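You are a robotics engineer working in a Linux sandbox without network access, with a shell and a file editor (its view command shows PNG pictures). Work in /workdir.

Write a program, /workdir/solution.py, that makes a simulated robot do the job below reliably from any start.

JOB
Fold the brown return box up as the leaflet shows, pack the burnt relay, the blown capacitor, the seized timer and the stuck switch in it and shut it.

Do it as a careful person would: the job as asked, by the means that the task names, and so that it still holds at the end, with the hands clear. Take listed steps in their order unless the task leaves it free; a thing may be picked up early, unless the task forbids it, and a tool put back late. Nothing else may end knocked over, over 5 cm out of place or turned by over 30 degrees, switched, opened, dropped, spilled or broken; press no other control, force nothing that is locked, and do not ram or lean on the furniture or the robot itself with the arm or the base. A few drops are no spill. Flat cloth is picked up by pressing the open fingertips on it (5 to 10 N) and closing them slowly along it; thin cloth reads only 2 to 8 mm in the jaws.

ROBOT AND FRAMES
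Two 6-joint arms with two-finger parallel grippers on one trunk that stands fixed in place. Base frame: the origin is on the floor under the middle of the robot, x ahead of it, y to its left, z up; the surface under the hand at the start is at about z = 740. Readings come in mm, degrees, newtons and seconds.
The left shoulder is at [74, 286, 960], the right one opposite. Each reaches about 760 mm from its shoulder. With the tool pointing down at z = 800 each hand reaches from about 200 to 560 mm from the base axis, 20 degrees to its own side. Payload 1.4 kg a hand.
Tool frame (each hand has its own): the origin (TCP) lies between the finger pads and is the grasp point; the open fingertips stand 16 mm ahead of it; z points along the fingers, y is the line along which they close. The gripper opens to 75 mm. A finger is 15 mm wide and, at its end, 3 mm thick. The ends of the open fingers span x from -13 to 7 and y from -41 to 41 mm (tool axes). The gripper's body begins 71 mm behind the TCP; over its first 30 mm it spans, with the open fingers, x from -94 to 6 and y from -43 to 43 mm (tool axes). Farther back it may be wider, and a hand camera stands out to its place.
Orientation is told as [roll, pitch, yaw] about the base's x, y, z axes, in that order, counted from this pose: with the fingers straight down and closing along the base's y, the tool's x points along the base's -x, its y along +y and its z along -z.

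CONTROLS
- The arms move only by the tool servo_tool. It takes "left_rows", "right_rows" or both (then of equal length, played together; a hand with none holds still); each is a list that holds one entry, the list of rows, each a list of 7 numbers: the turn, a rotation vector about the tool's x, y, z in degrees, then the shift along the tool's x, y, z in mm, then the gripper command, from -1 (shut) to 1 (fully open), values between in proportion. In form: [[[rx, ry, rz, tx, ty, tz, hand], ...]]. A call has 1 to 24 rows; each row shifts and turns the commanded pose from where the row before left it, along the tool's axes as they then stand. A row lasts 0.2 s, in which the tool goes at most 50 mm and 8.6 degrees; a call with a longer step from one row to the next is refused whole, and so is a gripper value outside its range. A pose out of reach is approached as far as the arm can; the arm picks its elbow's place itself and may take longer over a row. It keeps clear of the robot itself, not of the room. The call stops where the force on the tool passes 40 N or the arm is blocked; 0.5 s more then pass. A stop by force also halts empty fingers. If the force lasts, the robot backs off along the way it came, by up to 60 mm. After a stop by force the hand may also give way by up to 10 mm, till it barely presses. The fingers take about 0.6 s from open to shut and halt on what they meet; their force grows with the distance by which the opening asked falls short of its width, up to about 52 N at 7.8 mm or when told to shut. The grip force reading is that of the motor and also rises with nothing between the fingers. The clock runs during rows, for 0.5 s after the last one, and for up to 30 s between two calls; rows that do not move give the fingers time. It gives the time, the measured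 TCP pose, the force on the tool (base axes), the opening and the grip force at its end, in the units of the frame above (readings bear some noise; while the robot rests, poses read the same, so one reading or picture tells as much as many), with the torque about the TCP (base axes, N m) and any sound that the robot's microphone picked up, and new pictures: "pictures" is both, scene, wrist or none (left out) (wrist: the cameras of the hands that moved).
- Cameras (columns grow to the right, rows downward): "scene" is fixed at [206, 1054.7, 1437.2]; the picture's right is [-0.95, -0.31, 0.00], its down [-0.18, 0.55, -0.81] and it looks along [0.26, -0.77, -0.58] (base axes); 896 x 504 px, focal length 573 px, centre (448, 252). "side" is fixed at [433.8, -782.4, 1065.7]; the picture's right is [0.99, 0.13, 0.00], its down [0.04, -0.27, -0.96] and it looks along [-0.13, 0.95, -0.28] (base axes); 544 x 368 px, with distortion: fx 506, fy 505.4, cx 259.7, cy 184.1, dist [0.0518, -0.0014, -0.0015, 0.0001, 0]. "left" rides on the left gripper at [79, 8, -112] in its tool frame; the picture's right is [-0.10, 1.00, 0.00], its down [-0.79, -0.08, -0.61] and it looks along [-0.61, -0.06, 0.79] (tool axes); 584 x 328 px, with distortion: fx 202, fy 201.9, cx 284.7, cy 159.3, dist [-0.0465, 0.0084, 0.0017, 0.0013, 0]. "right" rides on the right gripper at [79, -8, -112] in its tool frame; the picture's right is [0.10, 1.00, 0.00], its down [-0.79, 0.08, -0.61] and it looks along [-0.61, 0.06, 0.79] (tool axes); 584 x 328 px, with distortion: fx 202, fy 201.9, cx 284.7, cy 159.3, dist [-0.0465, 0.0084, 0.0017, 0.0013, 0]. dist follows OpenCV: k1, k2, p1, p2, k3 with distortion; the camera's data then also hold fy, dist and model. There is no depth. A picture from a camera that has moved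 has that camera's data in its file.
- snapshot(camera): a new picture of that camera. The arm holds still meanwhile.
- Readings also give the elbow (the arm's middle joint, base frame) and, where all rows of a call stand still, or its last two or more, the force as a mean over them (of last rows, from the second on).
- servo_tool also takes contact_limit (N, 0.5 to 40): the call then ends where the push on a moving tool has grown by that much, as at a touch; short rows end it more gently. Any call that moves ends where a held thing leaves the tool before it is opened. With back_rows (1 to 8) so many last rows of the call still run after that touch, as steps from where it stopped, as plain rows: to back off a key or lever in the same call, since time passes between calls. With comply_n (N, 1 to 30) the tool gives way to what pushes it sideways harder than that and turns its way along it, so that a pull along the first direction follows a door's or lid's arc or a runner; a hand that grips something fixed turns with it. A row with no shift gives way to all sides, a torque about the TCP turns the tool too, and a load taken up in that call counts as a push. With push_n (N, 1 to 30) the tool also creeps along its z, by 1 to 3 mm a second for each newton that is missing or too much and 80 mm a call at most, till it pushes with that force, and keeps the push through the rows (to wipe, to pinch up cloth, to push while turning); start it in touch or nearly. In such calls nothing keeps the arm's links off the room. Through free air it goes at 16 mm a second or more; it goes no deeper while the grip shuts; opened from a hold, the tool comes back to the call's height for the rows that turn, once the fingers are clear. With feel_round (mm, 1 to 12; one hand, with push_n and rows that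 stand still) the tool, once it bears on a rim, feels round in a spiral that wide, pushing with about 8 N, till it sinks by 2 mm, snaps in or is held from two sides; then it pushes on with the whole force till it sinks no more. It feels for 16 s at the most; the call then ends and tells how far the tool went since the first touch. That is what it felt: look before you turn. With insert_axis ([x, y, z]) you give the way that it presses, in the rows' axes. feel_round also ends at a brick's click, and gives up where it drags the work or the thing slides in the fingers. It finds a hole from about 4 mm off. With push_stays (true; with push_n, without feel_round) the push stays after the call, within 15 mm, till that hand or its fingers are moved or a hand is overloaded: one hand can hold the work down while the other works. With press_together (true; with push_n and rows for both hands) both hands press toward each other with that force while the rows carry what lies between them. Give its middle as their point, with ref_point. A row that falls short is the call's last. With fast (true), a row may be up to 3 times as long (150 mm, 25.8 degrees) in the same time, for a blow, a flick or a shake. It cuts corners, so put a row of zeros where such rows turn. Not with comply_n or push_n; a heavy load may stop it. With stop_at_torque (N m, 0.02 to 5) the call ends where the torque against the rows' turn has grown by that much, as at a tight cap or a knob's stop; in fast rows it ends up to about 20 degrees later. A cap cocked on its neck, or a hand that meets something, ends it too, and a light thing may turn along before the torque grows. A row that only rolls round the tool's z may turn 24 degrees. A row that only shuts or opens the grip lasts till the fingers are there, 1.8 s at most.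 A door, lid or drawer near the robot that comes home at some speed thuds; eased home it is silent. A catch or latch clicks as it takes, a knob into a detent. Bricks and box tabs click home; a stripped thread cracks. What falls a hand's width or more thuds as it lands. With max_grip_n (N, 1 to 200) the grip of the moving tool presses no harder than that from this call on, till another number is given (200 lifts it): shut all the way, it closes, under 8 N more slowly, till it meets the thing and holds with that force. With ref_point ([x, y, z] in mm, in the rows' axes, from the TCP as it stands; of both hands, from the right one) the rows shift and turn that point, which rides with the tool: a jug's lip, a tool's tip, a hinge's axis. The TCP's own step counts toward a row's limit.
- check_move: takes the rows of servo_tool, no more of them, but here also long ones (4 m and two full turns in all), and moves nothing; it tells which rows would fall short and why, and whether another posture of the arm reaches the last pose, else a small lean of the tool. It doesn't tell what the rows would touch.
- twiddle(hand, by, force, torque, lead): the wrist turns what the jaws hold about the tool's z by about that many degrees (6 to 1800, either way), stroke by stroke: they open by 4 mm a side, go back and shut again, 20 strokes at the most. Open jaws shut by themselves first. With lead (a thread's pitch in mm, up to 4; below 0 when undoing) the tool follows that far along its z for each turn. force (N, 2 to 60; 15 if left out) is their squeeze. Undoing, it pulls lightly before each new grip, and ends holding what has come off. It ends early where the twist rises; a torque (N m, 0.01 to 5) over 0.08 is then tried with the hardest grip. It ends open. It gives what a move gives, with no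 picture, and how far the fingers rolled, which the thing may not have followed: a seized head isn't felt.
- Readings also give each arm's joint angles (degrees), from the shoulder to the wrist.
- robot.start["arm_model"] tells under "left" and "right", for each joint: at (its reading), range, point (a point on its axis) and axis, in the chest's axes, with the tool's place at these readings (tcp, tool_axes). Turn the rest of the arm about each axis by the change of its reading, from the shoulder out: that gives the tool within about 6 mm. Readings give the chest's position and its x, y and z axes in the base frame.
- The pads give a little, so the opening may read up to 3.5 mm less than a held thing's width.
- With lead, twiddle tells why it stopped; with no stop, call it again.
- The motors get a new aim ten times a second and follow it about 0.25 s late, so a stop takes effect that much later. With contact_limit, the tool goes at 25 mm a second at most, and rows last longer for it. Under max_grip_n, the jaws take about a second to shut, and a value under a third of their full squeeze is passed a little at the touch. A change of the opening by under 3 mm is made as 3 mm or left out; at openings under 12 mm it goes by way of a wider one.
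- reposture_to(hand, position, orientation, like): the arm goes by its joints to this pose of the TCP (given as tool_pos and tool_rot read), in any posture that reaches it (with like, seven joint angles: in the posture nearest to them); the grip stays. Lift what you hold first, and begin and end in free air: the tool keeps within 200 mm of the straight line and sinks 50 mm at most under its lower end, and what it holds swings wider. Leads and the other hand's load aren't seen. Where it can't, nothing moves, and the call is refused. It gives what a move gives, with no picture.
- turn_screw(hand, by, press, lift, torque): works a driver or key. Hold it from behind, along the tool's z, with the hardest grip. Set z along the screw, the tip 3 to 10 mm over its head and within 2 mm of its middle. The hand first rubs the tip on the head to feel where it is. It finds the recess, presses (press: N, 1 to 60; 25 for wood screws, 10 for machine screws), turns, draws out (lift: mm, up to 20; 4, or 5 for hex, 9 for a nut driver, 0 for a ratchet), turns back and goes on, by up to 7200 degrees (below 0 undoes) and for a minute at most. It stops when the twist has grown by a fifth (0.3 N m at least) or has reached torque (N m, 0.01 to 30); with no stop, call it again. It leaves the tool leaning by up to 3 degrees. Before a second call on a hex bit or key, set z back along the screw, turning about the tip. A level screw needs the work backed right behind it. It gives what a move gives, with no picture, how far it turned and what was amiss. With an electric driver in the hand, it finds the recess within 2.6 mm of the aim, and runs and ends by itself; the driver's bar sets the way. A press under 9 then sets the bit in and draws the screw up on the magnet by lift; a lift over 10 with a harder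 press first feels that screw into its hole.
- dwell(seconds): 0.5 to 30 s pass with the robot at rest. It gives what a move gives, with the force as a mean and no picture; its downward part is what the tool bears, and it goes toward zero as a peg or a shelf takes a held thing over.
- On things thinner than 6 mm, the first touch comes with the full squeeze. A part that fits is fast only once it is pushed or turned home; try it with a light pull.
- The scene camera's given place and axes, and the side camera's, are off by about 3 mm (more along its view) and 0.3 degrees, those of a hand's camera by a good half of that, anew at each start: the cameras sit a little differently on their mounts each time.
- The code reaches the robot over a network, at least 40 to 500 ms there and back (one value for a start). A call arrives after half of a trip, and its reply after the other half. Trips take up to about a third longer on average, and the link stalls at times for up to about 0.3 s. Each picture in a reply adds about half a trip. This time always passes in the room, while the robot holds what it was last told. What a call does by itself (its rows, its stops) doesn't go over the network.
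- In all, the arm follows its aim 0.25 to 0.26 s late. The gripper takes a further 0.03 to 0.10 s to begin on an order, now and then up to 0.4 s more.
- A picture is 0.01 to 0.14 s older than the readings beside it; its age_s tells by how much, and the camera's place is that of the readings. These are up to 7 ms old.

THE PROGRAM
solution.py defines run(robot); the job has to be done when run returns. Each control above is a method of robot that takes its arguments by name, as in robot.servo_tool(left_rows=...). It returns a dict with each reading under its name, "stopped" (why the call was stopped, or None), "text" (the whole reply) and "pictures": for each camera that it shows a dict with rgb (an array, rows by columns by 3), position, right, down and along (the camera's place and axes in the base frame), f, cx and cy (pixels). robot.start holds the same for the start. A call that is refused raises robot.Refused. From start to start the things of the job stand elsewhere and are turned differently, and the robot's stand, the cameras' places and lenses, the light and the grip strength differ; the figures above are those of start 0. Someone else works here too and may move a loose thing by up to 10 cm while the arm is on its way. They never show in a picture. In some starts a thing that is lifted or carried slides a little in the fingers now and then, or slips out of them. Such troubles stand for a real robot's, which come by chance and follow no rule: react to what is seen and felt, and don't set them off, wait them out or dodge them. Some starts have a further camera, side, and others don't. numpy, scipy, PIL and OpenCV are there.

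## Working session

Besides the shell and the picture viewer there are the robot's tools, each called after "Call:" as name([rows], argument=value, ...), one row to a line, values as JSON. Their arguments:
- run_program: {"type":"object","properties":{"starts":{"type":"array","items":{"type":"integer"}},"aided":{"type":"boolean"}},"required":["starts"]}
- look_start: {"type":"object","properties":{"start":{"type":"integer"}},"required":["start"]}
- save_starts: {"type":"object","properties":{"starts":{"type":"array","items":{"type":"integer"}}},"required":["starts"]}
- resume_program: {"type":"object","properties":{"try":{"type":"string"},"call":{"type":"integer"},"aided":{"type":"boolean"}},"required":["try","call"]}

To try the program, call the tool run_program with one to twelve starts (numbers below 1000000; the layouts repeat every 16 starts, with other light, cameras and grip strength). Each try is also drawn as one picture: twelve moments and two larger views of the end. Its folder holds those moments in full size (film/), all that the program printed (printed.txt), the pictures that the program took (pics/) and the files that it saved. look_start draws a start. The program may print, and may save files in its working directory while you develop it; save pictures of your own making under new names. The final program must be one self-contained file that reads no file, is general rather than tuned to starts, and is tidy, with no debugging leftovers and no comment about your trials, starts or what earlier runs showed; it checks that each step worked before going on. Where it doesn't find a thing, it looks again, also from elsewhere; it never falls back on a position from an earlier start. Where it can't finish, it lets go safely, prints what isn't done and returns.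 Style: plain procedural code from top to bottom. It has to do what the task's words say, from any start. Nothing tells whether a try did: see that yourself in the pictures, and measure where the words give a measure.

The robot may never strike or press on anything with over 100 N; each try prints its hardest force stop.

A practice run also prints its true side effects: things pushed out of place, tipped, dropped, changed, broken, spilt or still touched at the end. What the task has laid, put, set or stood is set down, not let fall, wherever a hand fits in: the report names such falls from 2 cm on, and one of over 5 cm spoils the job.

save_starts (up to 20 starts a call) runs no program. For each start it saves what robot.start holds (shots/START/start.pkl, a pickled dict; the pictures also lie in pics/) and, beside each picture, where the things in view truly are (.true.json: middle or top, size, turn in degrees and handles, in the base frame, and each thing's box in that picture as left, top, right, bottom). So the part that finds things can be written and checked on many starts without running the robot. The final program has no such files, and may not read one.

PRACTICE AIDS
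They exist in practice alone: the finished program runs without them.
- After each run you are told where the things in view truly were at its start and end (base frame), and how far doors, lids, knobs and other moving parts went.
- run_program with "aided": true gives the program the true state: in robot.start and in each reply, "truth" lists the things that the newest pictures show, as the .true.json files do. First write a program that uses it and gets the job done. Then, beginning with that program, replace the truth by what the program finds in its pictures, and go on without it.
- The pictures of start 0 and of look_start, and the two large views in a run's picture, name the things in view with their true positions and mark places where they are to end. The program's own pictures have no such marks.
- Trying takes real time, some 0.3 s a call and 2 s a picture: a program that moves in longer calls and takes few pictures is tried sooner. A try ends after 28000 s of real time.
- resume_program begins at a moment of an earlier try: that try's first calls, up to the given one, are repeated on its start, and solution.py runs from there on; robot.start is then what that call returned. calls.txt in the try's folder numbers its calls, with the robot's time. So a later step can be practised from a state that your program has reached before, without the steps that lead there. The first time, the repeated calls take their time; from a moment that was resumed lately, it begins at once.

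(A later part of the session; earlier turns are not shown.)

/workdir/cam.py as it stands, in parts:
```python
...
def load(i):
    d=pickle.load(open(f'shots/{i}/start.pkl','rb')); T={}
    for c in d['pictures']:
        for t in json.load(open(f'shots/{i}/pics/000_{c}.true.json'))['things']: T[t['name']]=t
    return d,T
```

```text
truly, parts that move: brown return box right front ear turns from 90 (shut) to 0 (open) degrees: -0 at the start, -78.9 to 172 on the way, 89.6 at the end; brown return box right side turns from 90 (shut) to 0 (open) degrees: 0 at the start, -0.1 to 161.7 on the way, 90.4 at the end; brown return box front wall turns from 90 (shut) to 0 (open) degrees: -0 at the start, -0 to 90.6 on the way, 89.4 at the end; brown return box wall top turns from 90 (shut) to 0 (open) degrees: -0 at the start, -0 to 98.5 on the way, 88.9 at the end; brown return box inner wall turns from 90 (shut) to 0 (open) degrees: 0 at the start, 0 to 111.4 on the way, 90.2 at the end; brown return box right back ear turns from 90 (shut) to 0 (open) degrees: 0 at the start, -78.9 to 165.2 on the way, 89.5 at the end; brown return box left front ear turns from 90 (shut) to 0 (open) degrees: -0 at the start, -78.9 to 172 on the way, 89.6 at the end; brown return box back wall turns from 90 (shut) to 0 (open) degrees: -0 at the start, -0 to 90.5 on the way, 89.2 at the end
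The box is folded, packed and shut.

start 291: the program ran to its end; ended at 1080 s after 458 calls; force stops 0; side effects: none; picture: runs/077_start291/film.png
truly, at the start (base frame, mm): brown return box middle [396.0, 269.0, 741.0], turned -72.0 degrees; burnt relay middle [429.0, -23.0, 750.0], turned 74.0 degrees; brown return box inside top [397.0, 269.0, 743.0], turned -72.0 degrees; blown capacitor middle [494.0, -51.0, 750.0], turned -79.0 degrees; seized timer middle [365.0, -216.0, 751.0], turned 179.0 degrees; stuck switch middle [517.0, 78.0, 750.0], turned -93.0 degrees; brown return box front wall middle [294.0, 236.0, 741.0], turned to -0.0 degrees (shut 90.0, open 0.0); brown return box wall top middle [268.0, 228.0, 741.0], turned to -0.0 degrees (shut 90.0, open 0.0); brown return box inner wall middle [242.0, 220.0, 741.0], turned to -0.0 degrees (shut 90.0, open 0.0); brown return box right front ear middle [328.0, 125.0, 741.0], turned to -0.0 degrees (shut 90.0, open 0.0); brown return box right side middle [431.0, 158.0, 741.0], turned to 0.0 degrees (shut 90.0, open 0.0); brown return box left front ear middle [258.0, 347.0, 741.0], turned to -0.0 degrees (shut 90.0, open 0.0); brown return box left side middle [360.0, 379.0, 741.0], turned to 0.0 degrees (shut 90.0, open 0.0); brown return box back wall middle [497.0, 301.0, 741.0], turned to -0.0 degrees (shut 90.0, open 0.0); brown return box right back ear middle [531.0, 190.0, 741.0], turned to 0.0 degrees (shut 90.0, open 0.0); brown return box left back ear middle [461.0, 411.0, 741.0], turned to 0.0 degrees (shut 90.0, open 0.0)
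truly, at the end (base frame, mm): brown return box middle [390.0, -170.0, 741.0], turned 5.0 degrees; burnt relay middle [353.0, -141.0, 753.0], turned 6.0 degrees; brown return box inside top [389.0, -168.0, 743.0], turned 5.0 degrees; blown capacitor middle [436.0, -131.0, 753.0], turned -176.0 degrees; seized timer middle [437.0, -195.0, 754.0], turned -84.0 degrees; stuck switch middle [353.0, -204.0, 753.0], turned -174.0 degrees; brown return box left front ear middle [335.0, -254.0, 766.0], turned to 89.6 degrees (shut 90.0, open 0.0); brown return box wall top middle [397.0, -248.0, 790.0], turned to 92.9 degrees (shut 90.0, open 0.0); brown return box front wall middle [397.0, -251.0, 766.0], turned to 89.4 degrees (shut 90.0, open 0.0); brown return box inner wall middle [396.0, -244.0, 766.0], turned to 86.3 degrees (shut 90.0, open 0.0); brown return box lid flap middle [396.0, -240.0, 764.0], turned to 84.8 degrees (shut 90.0, open 0.0); brown return box left side middle [298.0, -178.0, 766.0], turned to 89.7 degrees (shut 90.0, open 0.0); brown return box left lid wing middle [304.0, -173.0, 768.0], turned to 93.8 degrees (shut 90.0, open 0.0); brown return box lid middle [389.0, -163.0, 787.0], turned to 94.8 degrees (shut 90.0, open 0.0); brown return box right front ear middle [458.0, -242.0, 765.0], turned to 89.6 degrees (shut 90.0, open 0.0); brown return box left back ear middle [319.0, -98.0, 766.0], turned to 89.4 degrees (shut 90.0, open 0.0)
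truly, parts that move: brown return box front wall turns from 90 (shut) to 0 (open) degrees: -0 at the start, -0 to 90.7 on the way, 89.4 at the end; brown return box wall top turns from 90 (shut) to 0 (open) degrees: -0 at the start, -0.1 to 98.4 on the way, 92.9 at the end; brown return box inner wall turns from 90 (shut) to 0 (open) degrees: -0 at the start, -0 to 105.8 on the way, 86.3 at the end; brown return box right front ear turns from 90 (shut) to 0 (open) degrees: -0 at the start, -78.8 to 166.2 on the way, 89.6 at the end; brown return box right side turns from 90 (shut) to 0 (open) degrees: 0 at the start, -0.2 to 162 on the way, 91.3 at the end; brown return box left front ear turns from 90 (shut) to 0 (open) degrees: -0 at the start, -78.9 to 172 on the way, 89.6 at the end; brown return box left side turns from 90 (shut) to 0 (open) degrees: 0 at the start, 0 to 161.5 on the way, 89.7 at the end; brown return box back wall turns from 90 (shut) to 0 (open) degrees: -0 at the start, -0 to 90.5 on the way, 87.6 at the end
The box is folded, packed and shut.

start 292: the program ran to its end; ended at 1058 s after 469 calls; force stops 0; side effects: none; picture: runs/077_start292/film.png
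truly, at the start (base frame, mm): brown return box middle [395.0, 129.0, 741.0], turned -90.0 degrees; burnt relay middle [224.0, -179.0, 750.0], turned 71.0 degrees; brown return box inside top [397.0, 129.0, 743.0], turned -90.0 degrees; blown capacitor middle [380.0, -103.0, 750.0], turned -75.0 degrees; seized timer middle [334.0, -288.0, 751.0], turned -14.0 degrees; stuck switch middle [219.0, -88.0, 750.0], turned -77.0 degrees; brown return box wall top middle [261.0, 128.0, 741.0], turned to -0.0 degrees (shut 90.0, open 0.0); brown return box front wall middle [289.0, 128.0, 741.0], turned to -0.0 degrees (shut 90.0, open 0.0); brown return box inner wall middle [233.0, 128.0, 741.0], turned to 0.0 degrees (shut 90.0, open 0.0); brown return box right front ear middle [289.0, 12.0, 741.0], turned to -0.0 degrees (shut 90.0, open 0.0); brown return box right side middle [396.0, 13.0, 741.0], turned to 0.0 degrees (shut 90.0, open 0.0); brown return box left front ear middle [287.0, 244.0, 741.0], turned to -0.0 degrees (shut 90.0, open 0.0); brown return box right back ear middle [502.0, 14.0, 741.0], turned to 0.0 degrees (shut 90.0, open 0.0); brown return box left side middle [394.0, 245.0, 741.0], turned to 0.0 degrees (shut 90.0, open 0.0); brown return box back wall middle [501.0, 130.0, 741.0], turned to -0.0 degrees (shut 90.0, open 0.0); brown return box left back ear middle [500.0, 246.0, 741.0], turned to 0.0 degrees (shut 90.0, open 0.0)
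truly, at the end (base frame, mm): brown return box middle [391.0, -172.0, 741.0], turned 11.0 degrees; burnt relay middle [365.0, -208.0, 753.0], turned 13.0 degrees; brown return box inside top [391.0, -171.0, 743.0], turned 11.0 degrees; blown capacitor middle [351.0, -148.0, 753.0], turned -168.0 degrees; seized timer middle [432.0, -194.0, 754.0], turned 12.0 degrees; stuck switch middle [418.0, -140.0, 753.0], turned -168.0 degrees; brown return box left front ear middle [346.0, -261.0, 766.0], turned to 89.6 degrees (shut 90.0, open 0.0); brown return box wall top middle [407.0, -249.0, 790.0], turned to 94.0 degrees (shut 90.0, open 0.0); brown return box left side middle [302.0, -190.0, 766.0], turned to 90.1 degrees (shut 90.0, open 0.0); brown return box left lid wing middle [306.0, -184.0, 768.0], turned to 94.3 degrees (shut 90.0, open 0.0); brown return box front wall middle [407.0, -253.0, 766.0], turned to 89.4 degrees (shut 90.0, open 0.0); brown return box inner wall middle [406.0, -246.0, 766.0], turned to 85.2 degrees (shut 90.0, open 0.0); brown return box lid flap middle [405.0, -241.0, 764.0], turned to 84.8 degrees (shut 90.0, open 0.0); brown return box lid middle [390.0, -165.0, 787.0], turned to 94.9 degrees (shut 90.0, open 0.0); brown return box right front ear middle [467.0, -237.0, 765.0], turned to 89.6 degrees (shut 90.0, open 0.0); brown return box left back ear middle [313.0, -108.0, 766.0], turned to 89.5 degrees (shut 90.0, open 0.0)
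truly, parts that move: brown return box wall top turns from 90 (shut) to 0 (open) degrees: -0 at the start, -0 to 98.6 on the way, 94 at the end; brown return box front wall turns from 90 (shut) to 0 (open) degrees: -0 at the start, -0.1 to 90.6 on the way, 89.4 at the end; brown return box inner wall turns from 90 (shut) to 0 (open) degrees: 0 at the start, 0 to 110.9 on the way, 85.2 at the end; brown return box right front ear turns from 90 (shut) to 0 (open) degrees: -0 at the start, -78.9 to 172 on the way, 89.6 at the end; brown return box right side turns from 90 (shut) to 0 (open) degrees: 0 at the start, 0 to 161.9 on the way, 91.5 at the end; brown return box left front ear turns from 90 (shut) to 0 (open) degrees: -0 at the start, -78.9 to 165.9 on the way, 89.6 at the end; brown return box right back ear turns from 90 (shut) to 0 (open) degrees: 0 at the start, -78.9 to 172 on the way, 89.5 at the end; brown return box left side turns from 90 (shut) to 0 (open) degrees: 0 at the start, 0 to 161.1 on the way, 90.1 at the end
The box is folded, packed and shut.

start 293: the program ran to its end; ended at 1236 s after 587 calls; force stops 0; side effects: none; picture: runs/077_start293/film.png
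truly, at the start (base frame, mm): brown return box middle [414.0, 271.0, 741.0], turned 53.0 degrees; burnt relay middle [538.0, -138.0, 750.0], turned -152.0 degrees; brown return box inside top [413.0, 272.0, 743.0], turned 53.0 degrees; blown capacitor middle [316.0, -166.0, 750.0], turned 126.0 degrees; seized timer middle [339.0, 56.0, 751.0], turned 178.0 degrees; stuck switch middle [296.0, -6.0, 750.0], turned -161.0 degrees; brown return box left back ear middle [260.0, 241.0, 741.0], turned to 0.0 degrees (shut 90.0, open 0.0); brown return box left side middle [345.0, 178.0, 741.0], turned to 0.0 degrees (shut 90.0, open 0.0); brown return box back wall middle [329.0, 334.0, 741.0], turned to -0.0 degrees (shut 90.0, open 0.0); brown return box left lid wing middle [182.0, 311.0, 741.0], turned to 0.0 degrees (shut 90.0, open 0.0); brown return box left front ear middle [431.0, 114.0, 741.0], turned to -0.0 degrees (shut 90.0, open 0.0); brown return box lid middle [247.0, 394.0, 741.0], turned to 0.0 degrees (shut 90.0, open 0.0); brown return box front wall middle [499.0, 208.0, 741.0], turned to -0.0 degrees (shut 90.0, open 0.0); brown return box wall top middle [522.0, 191.0, 741.0], turned to -0.0 degrees (shut 90.0, open 0.0); brown return box right back ear middle [398.0, 427.0, 741.0], turned to 0.0 degrees (shut 90.0, open 0.0); brown return box right side middle [483.0, 364.0, 741.0], turned to 0.0 degrees (shut 90.0, open 0.0)
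truly, at the end (base frame, mm): brown return box middle [378.0, -202.0, 741.0], turned -7.0 degrees; burnt relay middle [326.0, -227.0, 753.0], turned 172.0 degrees; brown return box inside top [378.0, -200.0, 743.0], turned -7.0 degrees; blown capacitor middle [334.0, -170.0, 753.0], turned -8.0 degrees; seized timer middle [407.0, -166.0, 754.0], turned 174.0 degrees; stuck switch middle [402.0, -234.0, 753.0], turned 83.0 degrees; brown return box left front ear middle [307.0, -272.0, 765.0], turned to 89.6 degrees (shut 90.0, open 0.0); brown return box wall top middle [368.0, -280.0, 791.0], turned to 84.8 degrees (shut 90.0, open 0.0); brown return box front wall middle [368.0, -283.0, 766.0], turned to 89.4 degrees (shut 90.0, open 0.0); brown return box inner wall middle [369.0, -276.0, 767.0], turned to 94.3 degrees (shut 90.0, open 0.0); brown return box lid flap middle [370.0, -271.0, 764.0], turned to 84.9 degrees (shut 90.0, open 0.0); brown return box left side middle [288.0, -191.0, 766.0], turned to 91.1 degrees (shut 90.0, open 0.0); brown return box left lid wing middle [294.0, -187.0, 768.0], turned to 94.3 degrees (shut 90.0, open 0.0); brown return box right front ear middle [430.0, -287.0, 766.0], turned to 89.6 degrees (shut 90.0, open 0.0); brown return box lid middle [379.0, -195.0, 787.0], turned to 94.9 degrees (shut 90.0, open 0.0); brown return box left back ear middle [325.0, -116.0, 765.0], turned to 89.5 degrees (shut 90.0, open 0.0)
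truly, parts that move: brown return box left back ear turns from 90 (shut) to 0 (open) degrees: 0 at the start, -78.9 to 170.6 on the way, 89.5 at the end; brown return box left side turns from 90 (shut) to 0 (open) degrees: 0 at the start, 0 to 161.8 on the way, 91.1 at the end; brown return box back wall turns from 90 (shut) to 0 (open) degrees: -0 at the start, -0 to 90.5 on the way, 87.6 at the end; brown return box left lid wing turns from 90 (shut) to 0 (open) degrees: 0 at the start, 0 to 172 on the way, 94.3 at the end; brown return box left front ear turns from 90 (shut) to 0 (open) degrees: -0 at the start, -78.9 to 161.9 on the way, 89.6 at the end; brown return box lid turns from 90 (shut) to 0 (open) degrees: 0 at the start, -1.8 to 94.9 on the way, 94.9 at the end; brown return box front wall turns from 90 (shut) to 0 (open) degrees: -0 at the start, -3.5 to 90.8 on the way, 89.4 at the end; brown return box wall top turns from 90 (shut) to 0 (open) degrees: -0 at the start, -0 to 98.4 on the way, 84.8 at the end
Trouble when trying to fold the front wall: the inner wall did not roll in.
The box is folded, packed and shut.

start 294: the program ran to its end; ended at 1088 s after 482 calls; force stops 0; side effects: none; picture: runs/077_start294/film.png
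truly, at the start (base frame, mm): brown return box middle [305.0, 264.0, 741.0], turned -109.0 degrees; burnt relay middle [305.0, -261.0, 750.0], turned 165.0 degrees; brown return box inside top [307.0, 264.0, 743.0], turned -109.0 degrees; blown capacitor middle [446.0, -33.0, 750.0], turned -112.0 degrees; seized timer middle [455.0, -112.0, 751.0], turned 8.0 degrees; stuck switch middle [277.0, -183.0, 750.0], turned 63.0 degrees; brown return box right side middle [268.0, 154.0, 741.0], turned to 0.0 degrees (shut 90.0, open 0.0); brown return box right back ear middle [368.0, 121.0, 741.0], turned to 0.0 degrees (shut 90.0, open 0.0); brown return box back wall middle [406.0, 230.0, 741.0], turned to -0.0 degrees (shut 90.0, open 0.0); brown return box right front ear middle [166.0, 189.0, 741.0], turned to -0.0 degrees (shut 90.0, open 0.0); brown return box right lid wing middle [471.0, 96.0, 741.0], turned to 0.0 degrees (shut 90.0, open 0.0); brown return box front wall middle [205.0, 299.0, 741.0], turned to -0.0 degrees (shut 90.0, open 0.0); brown return box lid middle [502.0, 198.0, 741.0], turned to 0.0 degrees (shut 90.0, open 0.0); brown return box wall top middle [178.0, 308.0, 741.0], turned to -0.0 degrees (shut 90.0, open 0.0); brown return box inner wall middle [153.0, 316.0, 741.0], turned to -0.0 degrees (shut 90.0, open 0.0); brown return box left side middle [343.0, 374.0, 741.0], turned to 0.0 degrees (shut 90.0, open 0.0)
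truly, at the end (base frame, mm): brown return box middle [386.0, -204.0, 741.0], turned -11.0 degrees; burnt relay middle [419.0, -237.0, 753.0], turned -101.0 degrees; brown return box inside top [387.0, -202.0, 743.0], turned -11.0 degrees; blown capacitor middle [355.0, -166.0, 753.0], turned 168.0 degrees; seized timer middle [427.0, -172.0, 754.0], turned -11.0 degrees; stuck switch middle [345.0, -227.0, 753.0], turned -12.0 degrees; brown return box left front ear middle [311.0, -269.0, 765.0], turned to 89.6 degrees (shut 90.0, open 0.0); brown return box wall top middle [371.0, -281.0, 791.0], turned to 86.3 degrees (shut 90.0, open 0.0); brown return box front wall middle [371.0, -284.0, 766.0], turned to 89.4 degrees (shut 90.0, open 0.0); brown return box inner wall middle [372.0, -277.0, 767.0], turned to 92.8 degrees (shut 90.0, open 0.0); brown return box lid flap middle [373.0, -274.0, 764.0], turned to 87.5 degrees (shut 90.0, open 0.0); brown return box left side middle [297.0, -186.0, 766.0], turned to 91.3 degrees (shut 90.0, open 0.0); brown return box left lid wing middle [303.0, -185.0, 768.0], turned to 95.6 degrees (shut 90.0, open 0.0); brown return box lid middle [387.0, -199.0, 787.0], turned to 92.7 degrees (shut 90.0, open 0.0); brown return box right lid wing middle [471.0, -218.0, 768.0], turned to 94.8 degrees (shut 90.0, open 0.0); brown return box right side middle [476.0, -222.0, 766.0], turned to 89.5 degrees (shut 90.0, open 0.0)
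truly, parts that move: brown return box right side turns from 90 (shut) to 0 (open) degrees: 0 at the start, -0.2 to 161 on the way, 89.5 at the end; brown return box right back ear turns from 90 (shut) to 0 (open) degrees: 0 at the start, -78.6 to 156.7 on the way, 89.6 at the end; brown return box back wall turns from 90 (shut) to 0 (open) degrees: -0 at the start, -0 to 90.6 on the way, 89.8 at the end; brown return box right front ear turns from 90 (shut) to 0 (open) degrees: -0 at the start, -78.6 to 168.4 on the way, 89.6 at the end; brown return box right lid wing turns from 90 (shut) to 0 (open) degrees: 0 at the start, 0 to 172 on the way, 94.8 at the end; brown return box front wall turns from 90 (shut) to 0 (open) degrees: -0 at the start, -0 to 90.6 on the way, 89.4 at the end; brown return box lid turns from 90 (shut) to 0 (open) degrees: 0 at the start, -1.2 to 92.7 on the way, 92.7 at the end; brown return box wall top turns from 90 (shut) to 0 (open) degrees: -0 at the start, -0 to 98.1 on the way, 86.3 at the end
The box is folded, packed and shut.

start 295: the program ran to its end; ended at 1127 s after 567 calls; force stops 0; side effects: none; picture: runs/077_start295/film.png
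truly, at the start (base frame, mm): brown return box middle [387.0, 219.0, 741.0], turned -3.0 degrees; burnt relay middle [337.0, -135.0, 750.0], turned -179.0 degrees; brown return box inside top [387.0, 220.0, 743.0], turned -3.0 degrees; blown capacitor middle [487.0, -4.0, 750.0], turned 29.0 degrees; seized timer middle [271.0, 2.0, 751.0], turned 177.0 degrees; stuck switch middle [182.0, 100.0, 750.0], turned -120.0 degrees; brown return box inner wall middle [377.0, 57.0, 741.0], turned to 0.0 degrees (shut 90.0, open 0.0); brown return box left front ear middle [265.0, 118.0, 741.0], turned to -0.0 degrees (shut 90.0, open 0.0); brown return box wall top middle [379.0, 85.0, 741.0], turned to -0.0 degrees (shut 90.0, open 0.0); brown return box front wall middle [380.0, 113.0, 741.0], turned to -0.0 degrees (shut 90.0, open 0.0); brown return box left side middle [271.0, 225.0, 741.0], turned to 0.0 degrees (shut 90.0, open 0.0); brown return box left back ear middle [277.0, 331.0, 741.0], turned to 0.0 degrees (shut 90.0, open 0.0); brown return box back wall middle [393.0, 325.0, 741.0], turned to -0.0 degrees (shut 90.0, open 0.0); brown return box left lid wing middle [293.0, 435.0, 741.0], turned to 0.0 degrees (shut 90.0, open 0.0); brown return box right front ear middle [496.0, 105.0, 741.0], turned to -0.0 degrees (shut 90.0, open 0.0); brown return box lid middle [399.0, 426.0, 741.0], turned to 0.0 degrees (shut 90.0, open 0.0)
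truly, at the end (base frame, mm): brown return box middle [397.0, -169.0, 741.0], turned 14.0 degrees; burnt relay middle [430.0, -134.0, 753.0], turned -163.0 degrees; brown return box inside top [397.0, -167.0, 743.0], turned 14.0 degrees; blown capacitor middle [367.0, -207.0, 753.0], turned 17.0 degrees; seized timer middle [352.0, -149.0, 754.0], turned 109.0 degrees; stuck switch middle [436.0, -191.0, 753.0], turned -163.0 degrees; brown return box left front ear middle [356.0, -260.0, 765.0], turned to 89.6 degrees (shut 90.0, open 0.0); brown return box left side middle [309.0, -190.0, 766.0], turned to 91.4 degrees (shut 90.0, open 0.0); brown return box wall top middle [416.0, -245.0, 790.0], turned to 93.5 degrees (shut 90.0, open 0.0); brown return box left lid wing middle [313.0, -185.0, 768.0], turned to 92.7 degrees (shut 90.0, open 0.0); brown return box front wall middle [417.0, -248.0, 766.0], turned to 89.4 degrees (shut 90.0, open 0.0); brown return box inner wall middle [415.0, -241.0, 766.0], turned to 85.8 degrees (shut 90.0, open 0.0); brown return box lid flap middle [414.0, -237.0, 764.0], turned to 84.6 degrees (shut 90.0, open 0.0); brown return box lid middle [396.0, -162.0, 787.0], turned to 94.9 degrees (shut 90.0, open 0.0); brown return box right front ear middle [476.0, -230.0, 766.0], turned to 89.6 degrees (shut 90.0, open 0.0); brown return box left back ear middle [317.0, -108.0, 765.0], turned to 89.5 degrees (shut 90.0, open 0.0)
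truly, parts that move: brown return box inner wall turns from 90 (shut) to 0 (open) degrees: 0 at the start, 0 to 110.6 on the way, 85.8 at the end; brown return box left front ear turns from 90 (shut) to 0 (open) degrees: -0 at the start, -74.1 to 171.2 on the way, 89.6 at the end; brown return box wall top turns from 90 (shut) to 0 (open) degrees: -0 at the start, -0 to 98.4 on the way, 93.5 at the end; brown return box front wall turns from 90 (shut) to 0 (open) degrees: -0 at the start, -0.4 to 90.5 on the way, 89.4 at the end; brown return box left side turns from 90 (shut) to 0 (open) degrees: 0 at the start, 0 to 160.2 on the way, 91.4 at the end; brown return box left back ear turns from 90 (shut) to 0 (open) degrees: 0 at the start, -74 to 172 on the way, 89.5 at the end; brown return box back wall turns from 90 (shut) to 0 (open) degrees: -0 at the start, -0 to 90.5 on the way, 87.6 at the end; brown return box left lid wing turns from 90 (shut) to 0 (open) degrees: 0 at the start, 0 to 172 on the way, 92.7 at the end
The box is folded, packed and shut.

start 296: the program ran to its end; ended at 1027 s after 463 calls; force stops 0; side effects: none; picture: runs/077_start296/film.png
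truly, at the start (base frame, mm): brown return box middle [312.0, 97.0, 741.0], turned -94.0 degrees; burnt relay middle [457.0, -112.0, 750.0], turned 40.0 degrees; brown return box inside top [314.0, 97.0, 743.0], turned -94.0 degrees; blown capacitor middle [372.0, -146.0, 750.0], turned 150.0 degrees; seized timer middle [378.0, -219.0, 751.0], turned -89.0 degrees; stuck switch middle [259.0, -134.0, 750.0], turned 139.0 degrees; brown return box back wall middle [418.0, 89.0, 741.0], turned to -0.0 degrees (shut 90.0, open 0.0); brown return box right side middle [303.0, -18.0, 741.0], turned to 0.0 degrees (shut 90.0, open 0.0); brown return box front wall middle [206.0, 106.0, 741.0], turned to -0.0 degrees (shut 90.0, open 0.0); brown return box right back ear middle [409.0, -26.0, 741.0], turned to 0.0 degrees (shut 90.0, open 0.0); brown return box left side middle [321.0, 213.0, 741.0], turned to 0.0 degrees (shut 90.0, open 0.0); brown return box wall top middle [178.0, 108.0, 741.0], turned to -0.0 degrees (shut 90.0, open 0.0); brown return box right front ear middle [196.0, -10.0, 741.0], turned to -0.0 degrees (shut 90.0, open 0.0); brown return box left back ear middle [426.0, 205.0, 741.0], turned to 0.0 degrees (shut 90.0, open 0.0); brown return box inner wall middle [151.0, 110.0, 741.0], turned to -0.0 degrees (shut 90.0, open 0.0); brown return box left front ear middle [214.0, 221.0, 741.0], turned to -0.0 degrees (shut 90.0, open 0.0)
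truly, at the end (base frame, mm): brown return box middle [393.0, -180.0, 741.0], turned -12.0 degrees; burnt relay middle [344.0, -201.0, 753.0], turned -13.0 degrees; brown return box inside top [393.0, -178.0, 743.0], turned -12.0 degrees; blown capacitor middle [433.0, -153.0, 753.0], turned 167.0 degrees; seized timer middle [432.0, -211.0, 754.0], turned -103.0 degrees; stuck switch middle [363.0, -138.0, 753.0], turned -13.0 degrees; brown return box left front ear middle [315.0, -243.0, 766.0], turned to 89.6 degrees (shut 90.0, open 0.0); brown return box wall top middle [376.0, -256.0, 791.0], turned to 88.8 degrees (shut 90.0, open 0.0); brown return box front wall middle [375.0, -260.0, 766.0], turned to 89.4 degrees (shut 90.0, open 0.0); brown return box inner wall middle [377.0, -253.0, 767.0], turned to 90.3 degrees (shut 90.0, open 0.0); brown return box lid flap middle [378.0, -248.0, 764.0], turned to 84.9 degrees (shut 90.0, open 0.0); brown return box right front ear middle [436.0, -269.0, 765.0], turned to 89.6 degrees (shut 90.0, open 0.0); brown return box left side middle [304.0, -160.0, 766.0], turned to 90.8 degrees (shut 90.0, open 0.0); brown return box left lid wing middle [310.0, -157.0, 768.0], turned to 94.5 degrees (shut 90.0, open 0.0); brown return box lid middle [394.0, -173.0, 787.0], turned to 94.8 degrees (shut 90.0, open 0.0); brown return box right lid wing middle [477.0, -193.0, 768.0], turned to 95.1 degrees (shut 90.0, open 0.0)
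truly, parts that move: brown return box back wall turns from 90 (shut) to 0 (open) degrees: -0 at the start, -0 to 90.5 on the way, 87.6 at the end; brown return box right side turns from 90 (shut) to 0 (open) degrees: 0 at the start, -0.1 to 161.5 on the way, 91.2 at the end; brown return box front wall turns from 90 (shut) to 0 (open) degrees: -0 at the start, -0 to 90.8 on the way, 89.4 at the end; brown return box right back ear turns from 90 (shut) to 0 (open) degrees: 0 at the start, -78.9 to 172 on the way, 89.5 at the end; brown return box left side turns from 90 (shut) to 0 (open) degrees: 0 at the start, 0 to 161.8 on the way, 90.8 at the end; brown return box wall top turns from 90 (shut) to 0 (open) degrees: -0 at the start, -0 to 98.3 on the way, 88.8 at the end; brown return box right front ear turns from 90 (shut) to 0 (open) degrees: -0 at the start, -78.9 to 172 on the way, 89.6 at the end; brown return box left back ear turns from 90 (shut) to 0 (open) degrees: 0 at the start, -78.9 to 172 on the way, 89.5 at the end
The box is folded, packed and shut.

start 297: the program ran to its end; ended at 913 s after 463 calls; force stops 0; side effects: none; picture: runs/077_start297/film.png
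truly, at the start (base frame, mm): brown return box middle [347.0, 311.0, 741.0], turned -97.0 degrees; burnt relay middle [203.0, 123.0, 750.0], turned 79.0 degrees; brown return box inside top [349.0, 311.0, 743.0], turned -97.0 degrees; blown capacitor middle [440.0, -155.0, 750.0], turned -32.0 degrees; seized timer middle [348.0, 54.0, 751.0], turned 68.0 degrees; stuck switch middle [312.0, -46.0, 750.0], turned 175.0 degrees; brown return box front wall middle [242.0, 325.0, 741.0], turned to -0.0 degrees (shut 90.0, open 0.0); brown return box wall top middle [214.0, 329.0, 741.0], turned to -0.0 degrees (shut 90.0, open 0.0); brown return box left side middle [362.0, 426.0, 741.0], turned to 0.0 degrees (shut 90.0, open 0.0); brown return box inner wall middle [187.0, 332.0, 741.0], turned to 0.0 degrees (shut 90.0, open 0.0); brown return box left front ear middle [256.0, 440.0, 741.0], turned to -0.0 degrees (shut 90.0, open 0.0); brown return box right side middle [332.0, 196.0, 741.0], turned to 0.0 degrees (shut 90.0, open 0.0); brown return box right front ear middle [225.0, 210.0, 741.0], turned to -0.0 degrees (shut 90.0, open 0.0); brown return box back wall middle [452.0, 297.0, 741.0], turned to -0.0 degrees (shut 90.0, open 0.0); brown return box left back ear middle [467.0, 412.0, 741.0], turned to 0.0 degrees (shut 90.0, open 0.0); brown return box right back ear middle [437.0, 182.0, 741.0], turned to 0.0 degrees (shut 90.0, open 0.0)
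truly, at the end (base frame, mm): brown return box middle [394.0, -184.0, 741.0], turned -5.0 degrees; brown return box inside top [395.0, -183.0, 743.0], turned -5.0 degrees; blown capacitor middle [352.0, -212.0, 753.0], turned -5.0 degrees; seized timer middle [433.0, -158.0, 754.0], turned -6.0 degrees; stuck switch middle [358.0, -153.0, 753.0], turned 85.0 degrees; brown return box left front ear middle [325.0, -257.0, 766.0], turned to 89.6 degrees (shut 90.0, open 0.0); brown return box wall top middle [388.0, -263.0, 790.0], turned to 91.7 degrees (shut 90.0, open 0.0); brown return box front wall middle [387.0, -266.0, 766.0], turned to 89.4 degrees (shut 90.0, open 0.0); brown return box inner wall middle [388.0, -259.0, 766.0], turned to 87.5 degrees (shut 90.0, open 0.0); brown return box lid flap middle [388.0, -254.0, 764.0], turned to 84.8 degrees (shut 90.0, open 0.0); brown return box left side middle [303.0, -177.0, 766.0], turned to 89.7 degrees (shut 90.0, open 0.0); brown return box left lid wing middle [309.0, -172.0, 768.0], turned to 93.1 degrees (shut 90.0, open 0.0); brown return box right front ear middle [449.0, -268.0, 765.0], turned to 89.6 degrees (shut 90.0, open 0.0); brown return box lid middle [395.0, -177.0, 787.0], turned to 94.9 degrees (shut 90.0, open 0.0); brown return box left back ear middle [337.0, -101.0, 766.0], turned to 89.4 degrees (shut 90.0, open 0.0); brown return box right lid wing middle [480.0, -187.0, 768.0], turned to 93.1 degrees (shut 90.0, open 0.0)
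truly, parts that move: brown return box front wall turns from 90 (shut) to 0 (open) degrees: -0 at the start, -0 to 90.9 on the way, 89.4 at the end; brown return box wall top turns from 90 (shut) to 0 (open) degrees: -0 at the start, -0.1 to 98.6 on the way, 91.7 at the end; brown return box left side turns from 90 (shut) to 0 (open) degrees: 0 at the start, 0 to 162.1 on the way, 89.7 at the end; brown return box inner wall turns from 90 (shut) to 0 (open) degrees: 0 at the start, 0 to 109.1 on the way, 87.5 at the end; brown return box left front ear turns from 90 (shut) to 0 (open) degrees: -0 at the start, -78.9 to 172 on the way, 89.6 at the end; brown return box right side turns from 90 (shut) to 0 (open) degrees: 0 at the start, 0 to 161.7 on the way, 91.2 at the end; brown return box right front ear turns from 90 (shut) to 0 (open) degrees: -0 at the start, -78.9 to 172 on the way, 89.6 at the end; brown return box back wall turns from 90 (shut) to 0 (open) degrees: -0 at the start, -0 to 90.5 on the way, 87.6 at the end
The box is folded, packed and shut.

start 299: the program ran to its end; ended at 1193 s after 572 calls; force stops 0; side effects: none; picture: runs/077_start299/film.png
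truly, at the start (base frame, mm): brown return box middle [338.0, 290.0, 741.0], turned -108.0 degrees; burnt relay middle [219.0, 42.0, 750.0], turned 171.0 degrees; brown return box inside top [339.0, 290.0, 743.0], turned -108.0 degrees; blown capacitor middle [472.0, -237.0, 750.0], turned 168.0 degrees; seized timer middle [278.0, -219.0, 751.0], turned -40.0 degrees; stuck switch middle [384.0, 47.0, 750.0], turned -3.0 degrees; brown return box right side middle [302.0, 180.0, 741.0], turned to 0.0 degrees (shut 90.0, open 0.0); brown return box right back ear middle [403.0, 148.0, 741.0], turned to 0.0 degrees (shut 90.0, open 0.0); brown return box back wall middle [439.0, 258.0, 741.0], turned to -0.0 degrees (shut 90.0, open 0.0); brown return box right front ear middle [200.0, 213.0, 741.0], turned to -0.0 degrees (shut 90.0, open 0.0); brown return box front wall middle [237.0, 323.0, 741.0], turned to -0.0 degrees (shut 90.0, open 0.0); brown return box wall top middle [210.0, 331.0, 741.0], turned to -0.0 degrees (shut 90.0, open 0.0); brown return box left side middle [373.0, 401.0, 741.0], turned to 0.0 degrees (shut 90.0, open 0.0); brown return box inner wall middle [184.0, 340.0, 741.0], turned to 0.0 degrees (shut 90.0, open 0.0); brown return box right lid wing middle [506.0, 125.0, 741.0], turned to 0.0 degrees (shut 90.0, open 0.0); brown return box lid middle [535.0, 227.0, 741.0], turned to 0.0 degrees (shut 90.0, open 0.0)
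truly, at the end (base frame, mm): brown return box middle [384.0, -179.0, 741.0], turned -2.0 degrees; burnt relay middle [426.0, -146.0, 753.0], turned 177.0 degrees; brown return box inside top [384.0, -177.0, 743.0], turned -2.0 degrees; blown capacitor middle [419.0, -206.0, 753.0], turned 177.0 degrees; seized timer middle [340.0, -207.0, 754.0], turned -4.0 degrees; stuck switch middle [351.0, -141.0, 753.0], turned -3.0 degrees; brown return box left front ear middle [319.0, -254.0, 765.0], turned to 89.6 degrees (shut 90.0, open 0.0); brown return box wall top middle [381.0, -257.0, 791.0], turned to 85.7 degrees (shut 90.0, open 0.0); brown return box front wall middle [380.0, -260.0, 766.0], turned to 89.4 degrees (shut 90.0, open 0.0); brown return box inner wall middle [381.0, -253.0, 767.0], turned to 93.5 degrees (shut 90.0, open 0.0); brown return box lid flap middle [381.0, -250.0, 764.0], turned to 87.2 degrees (shut 90.0, open 0.0); brown return box left side middle [293.0, -175.0, 766.0], turned to 91.5 degrees (shut 90.0, open 0.0); brown return box left lid wing middle [299.0, -172.0, 768.0], turned to 94.0 degrees (shut 90.0, open 0.0); brown return box right front ear middle [443.0, -260.0, 766.0], turned to 89.6 degrees (shut 90.0, open 0.0); brown return box lid middle [384.0, -173.0, 787.0], turned to 92.9 degrees (shut 90.0, open 0.0); brown return box left back ear middle [324.0, -98.0, 765.0], turned to 89.6 degrees (shut 90.0, open 0.0)
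truly, parts that move: brown return box right side turns from 90 (shut) to 0 (open) degrees: 0 at the start, 0 to 161.6 on the way, 89.5 at the end; brown return box right back ear turns from 90 (shut) to 0 (open) degrees: 0 at the start, -78.9 to 166.5 on the way, 89.6 at the end; brown return box back wall turns from 90 (shut) to 0 (open) degrees: -0 at the start, -0 to 90.6 on the way, 89.6 at the end; brown return box right front ear turns from 90 (shut) to 0 (open) degrees: -0 at the start, -78.9 to 172 on the way, 89.6 at the end; brown return box front wall turns from 90 (shut) to 0 (open) degrees: -0 at the start, -0 to 90.7 on the way, 89.4 at the end; brown return box wall top turns from 90 (shut) to 0 (open) degrees: -0 at the start, -0 to 98.4 on the way, 85.7 at the end; brown return box left side turns from 90 (shut) to 0 (open) degrees: 0 at the start, 0 to 162.1 on the way, 91.5 at the end; brown return box inner wall turns from 90 (shut) to 0 (open) degrees: 0 at the start, 0 to 109.2 on the way, 93.5 at the end
Trouble when trying to fold the front wall: the tabs did not click into their slots.
The box is folded, packed and shut.

start 302: the program ran to its end; ended at 1027 s after 525 calls; force stops 0; side effects: none; picture: runs/077_start302/film.png
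truly, at the start (base frame, mm): brown return box middle [396.0, 243.0, 741.0], turned -81.0 degrees; burnt relay middle [622.0, 31.0, 750.0], turned 99.0 degrees; brown return box inside top [398.0, 243.0, 743.0], turned -81.0 degrees; blown capacitor middle [410.0, 16.0, 750.0], turned -32.0 degrees; seized timer middle [524.0, 38.0, 751.0], turned 2.0 degrees; stuck switch middle [453.0, -51.0, 750.0], turned 3.0 degrees; brown return box left side middle [378.0, 358.0, 741.0], turned to 0.0 degrees (shut 90.0, open 0.0); brown return box left front ear middle [272.0, 340.0, 741.0], turned to -0.0 degrees (shut 90.0, open 0.0); brown return box front wall middle [292.0, 226.0, 741.0], turned to -0.0 degrees (shut 90.0, open 0.0); brown return box wall top middle [264.0, 221.0, 741.0], turned to -0.0 degrees (shut 90.0, open 0.0); brown return box left back ear middle [482.0, 375.0, 741.0], turned to 0.0 degrees (shut 90.0, open 0.0); brown return box back wall middle [501.0, 260.0, 741.0], turned to -0.0 degrees (shut 90.0, open 0.0); brown return box inner wall middle [237.0, 217.0, 741.0], turned to 0.0 degrees (shut 90.0, open 0.0); brown return box right side middle [415.0, 128.0, 741.0], turned to 0.0 degrees (shut 90.0, open 0.0); brown return box right front ear middle [309.0, 111.0, 741.0], turned to -0.0 degrees (shut 90.0, open 0.0); brown return box right back ear middle [520.0, 146.0, 741.0], turned to 0.0 degrees (shut 90.0, open 0.0)
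truly, at the end (base frame, mm): brown return box middle [384.0, -175.0, 741.0], turned -4.0 degrees; burnt relay middle [417.0, -206.0, 753.0], turned -4.0 degrees; brown return box inside top [384.0, -174.0, 743.0], turned -4.0 degrees; blown capacitor middle [341.0, -139.0, 753.0], turned -4.0 degrees; seized timer middle [338.0, -204.0, 754.0], turned -4.0 degrees; stuck switch middle [430.0, -146.0, 753.0], turned -4.0 degrees; brown return box left front ear middle [316.0, -249.0, 766.0], turned to 89.6 degrees (shut 90.0, open 0.0); brown return box wall top middle [378.0, -254.0, 791.0], turned to 88.0 degrees (shut 90.0, open 0.0); brown return box front wall middle [378.0, -257.0, 766.0], turned to 89.4 degrees (shut 90.0, open 0.0); brown return box inner wall middle [378.0, -250.0, 767.0], turned to 91.1 degrees (shut 90.0, open 0.0); brown return box lid flap middle [379.0, -245.0, 764.0], turned to 84.8 degrees (shut 90.0, open 0.0); brown return box left side middle [293.0, -168.0, 766.0], turned to 90.8 degrees (shut 90.0, open 0.0); brown return box left lid wing middle [299.0, -164.0, 768.0], turned to 93.1 degrees (shut 90.0, open 0.0); brown return box right front ear middle [440.0, -258.0, 766.0], turned to 89.6 degrees (shut 90.0, open 0.0); brown return box lid middle [385.0, -168.0, 787.0], turned to 94.9 degrees (shut 90.0, open 0.0); brown return box left back ear middle [327.0, -92.0, 766.0], turned to 89.5 degrees (shut 90.0, open 0.0)
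truly, parts that move: brown return box left side turns from 90 (shut) to 0 (open) degrees: 0 at the start, 0 to 161.8 on the way, 90.8 at the end; brown return box left front ear turns from 90 (shut) to 0 (open) degrees: -0 at the start, -78.9 to 172 on the way, 89.6 at the end; brown return box front wall turns from 90 (shut) to 0 (open) degrees: -0 at the start, -0 to 90.6 on the way, 89.4 at the end; brown return box wall top turns from 90 (shut) to 0 (open) degrees: -0 at the start, -0.1 to 97.9 on the way, 88 at the end; brown return box left back ear turns from 90 (shut) to 0 (open) degrees: 0 at the start, -78.9 to 172 on the way, 89.5 at the end; brown return box back wall turns from 90 (shut) to 0 (open) degrees: -0 at the start, -0 to 90.5 on the way, 87.6 at the end; brown return box inner wall turns from 90 (shut) to 0 (open) degrees: 0 at the start, 0 to 110.8 on the way, 91.1 at the end; brown return box right side turns from 90 (shut) to 0 (open) degrees: 0 at the start, -0.2 to 161.5 on the way, 90.1 at the end
The box is folded, packed and shut.
```

```bash
cd /workdir; ls runs/077_start297 runs/077_start297/film; ls runs/077_start297/pics | tail -30 | tr '\n' ' '; grep -n -i "stop\|40 N" runs/077_start289/calls.txt | head -5; head -3 runs/077_start289/calls.txt | cut -c1-200
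```

```text
runs/077_start297:
calls.txt
film
film.png
pics
printed.txt
solution.py

runs/077_start297/film:
00_0s.png
01_36s.png
02_79s.png
03_124s.png
04_159s.png
05_200s.png
06_312s.png
07_432s.png
08_567s.png
09_666s.png
10_781s.png
11_913s.png
451_right.json 451_right.png 456_right.json 456_right.png 458_right.json 458_right.png 464_right.json 464_right.png 469_right.json 469_right.png 471_right.json 471_right.png 478_right.json 478_right.png 483_right.json 483_right.png 485_right.json 485_right.png 486_left.json 486_left.png 492_right.json 492_right.png 494_right.json 494_right.png 497_right.json 497_right.png 502_right.json 502_right.png 514_right.json 514_right.png 1 7.3 s servo_tool
2 9.6 s servo_tool
3 9.7 s snapshot
```

View /workdir/runs/077_start297/film.png

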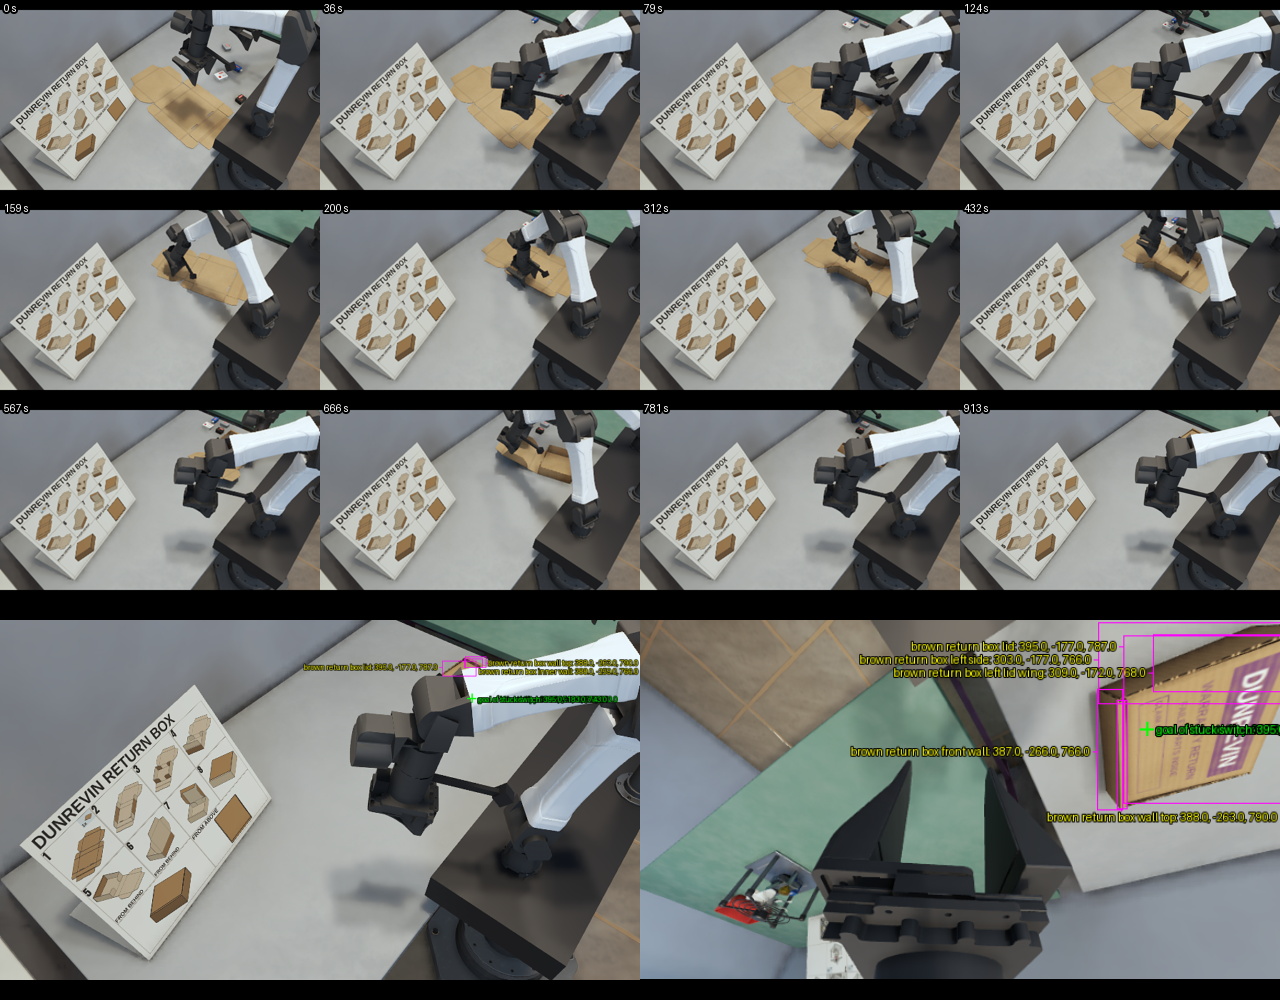

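```bash
cd /workdir; cat > t_end.py <<'E'
import glob,json,re,sys,cv2,numpy as np
run=sys.argv[1]; A=[];B=[]
for d in sorted(glob.glob(f'runs/{run}_start*')):
    fs=sorted(glob.glob(d+'/pics/*.png'),key=lambda f:int(f.split('/')[-1].split('_')[0]))
    last_left=max(i for i,f in enumerate(fs) if f.endswith('_left.png') and i<len(fs)-3)
    # the tray view: last right picture looking down, before the lid's steps
    pick=None
    for f in fs[:last_left][::-1]:
        if f.endswith('_right.png'):
            j=json.load(open(f[:-3]+'json'))
            if j['position'][2]>930 and j['along'][2]<-0.7: pick=f;break
    for L,f in ((A,pick),(B,fs[-1])):
        im=cv2.imread(f); cv2.putText(im,d[-3:]+' '+f.split('/')[-1],(4,16),0,0.55,(0,255,255),1); L.append(im)
for L,n in ((A,'a'),(B,'b')):
    L+= [np.zeros_like(L[0])]*(-len(L)%3)
    cv2.imwrite(f'v/{n}.png',np.vstack([np.hstack(L[i:i+3]) for i in range(0,len(L),3)]))
E
python3 t_end.py 077
```

```text
(no output)
```

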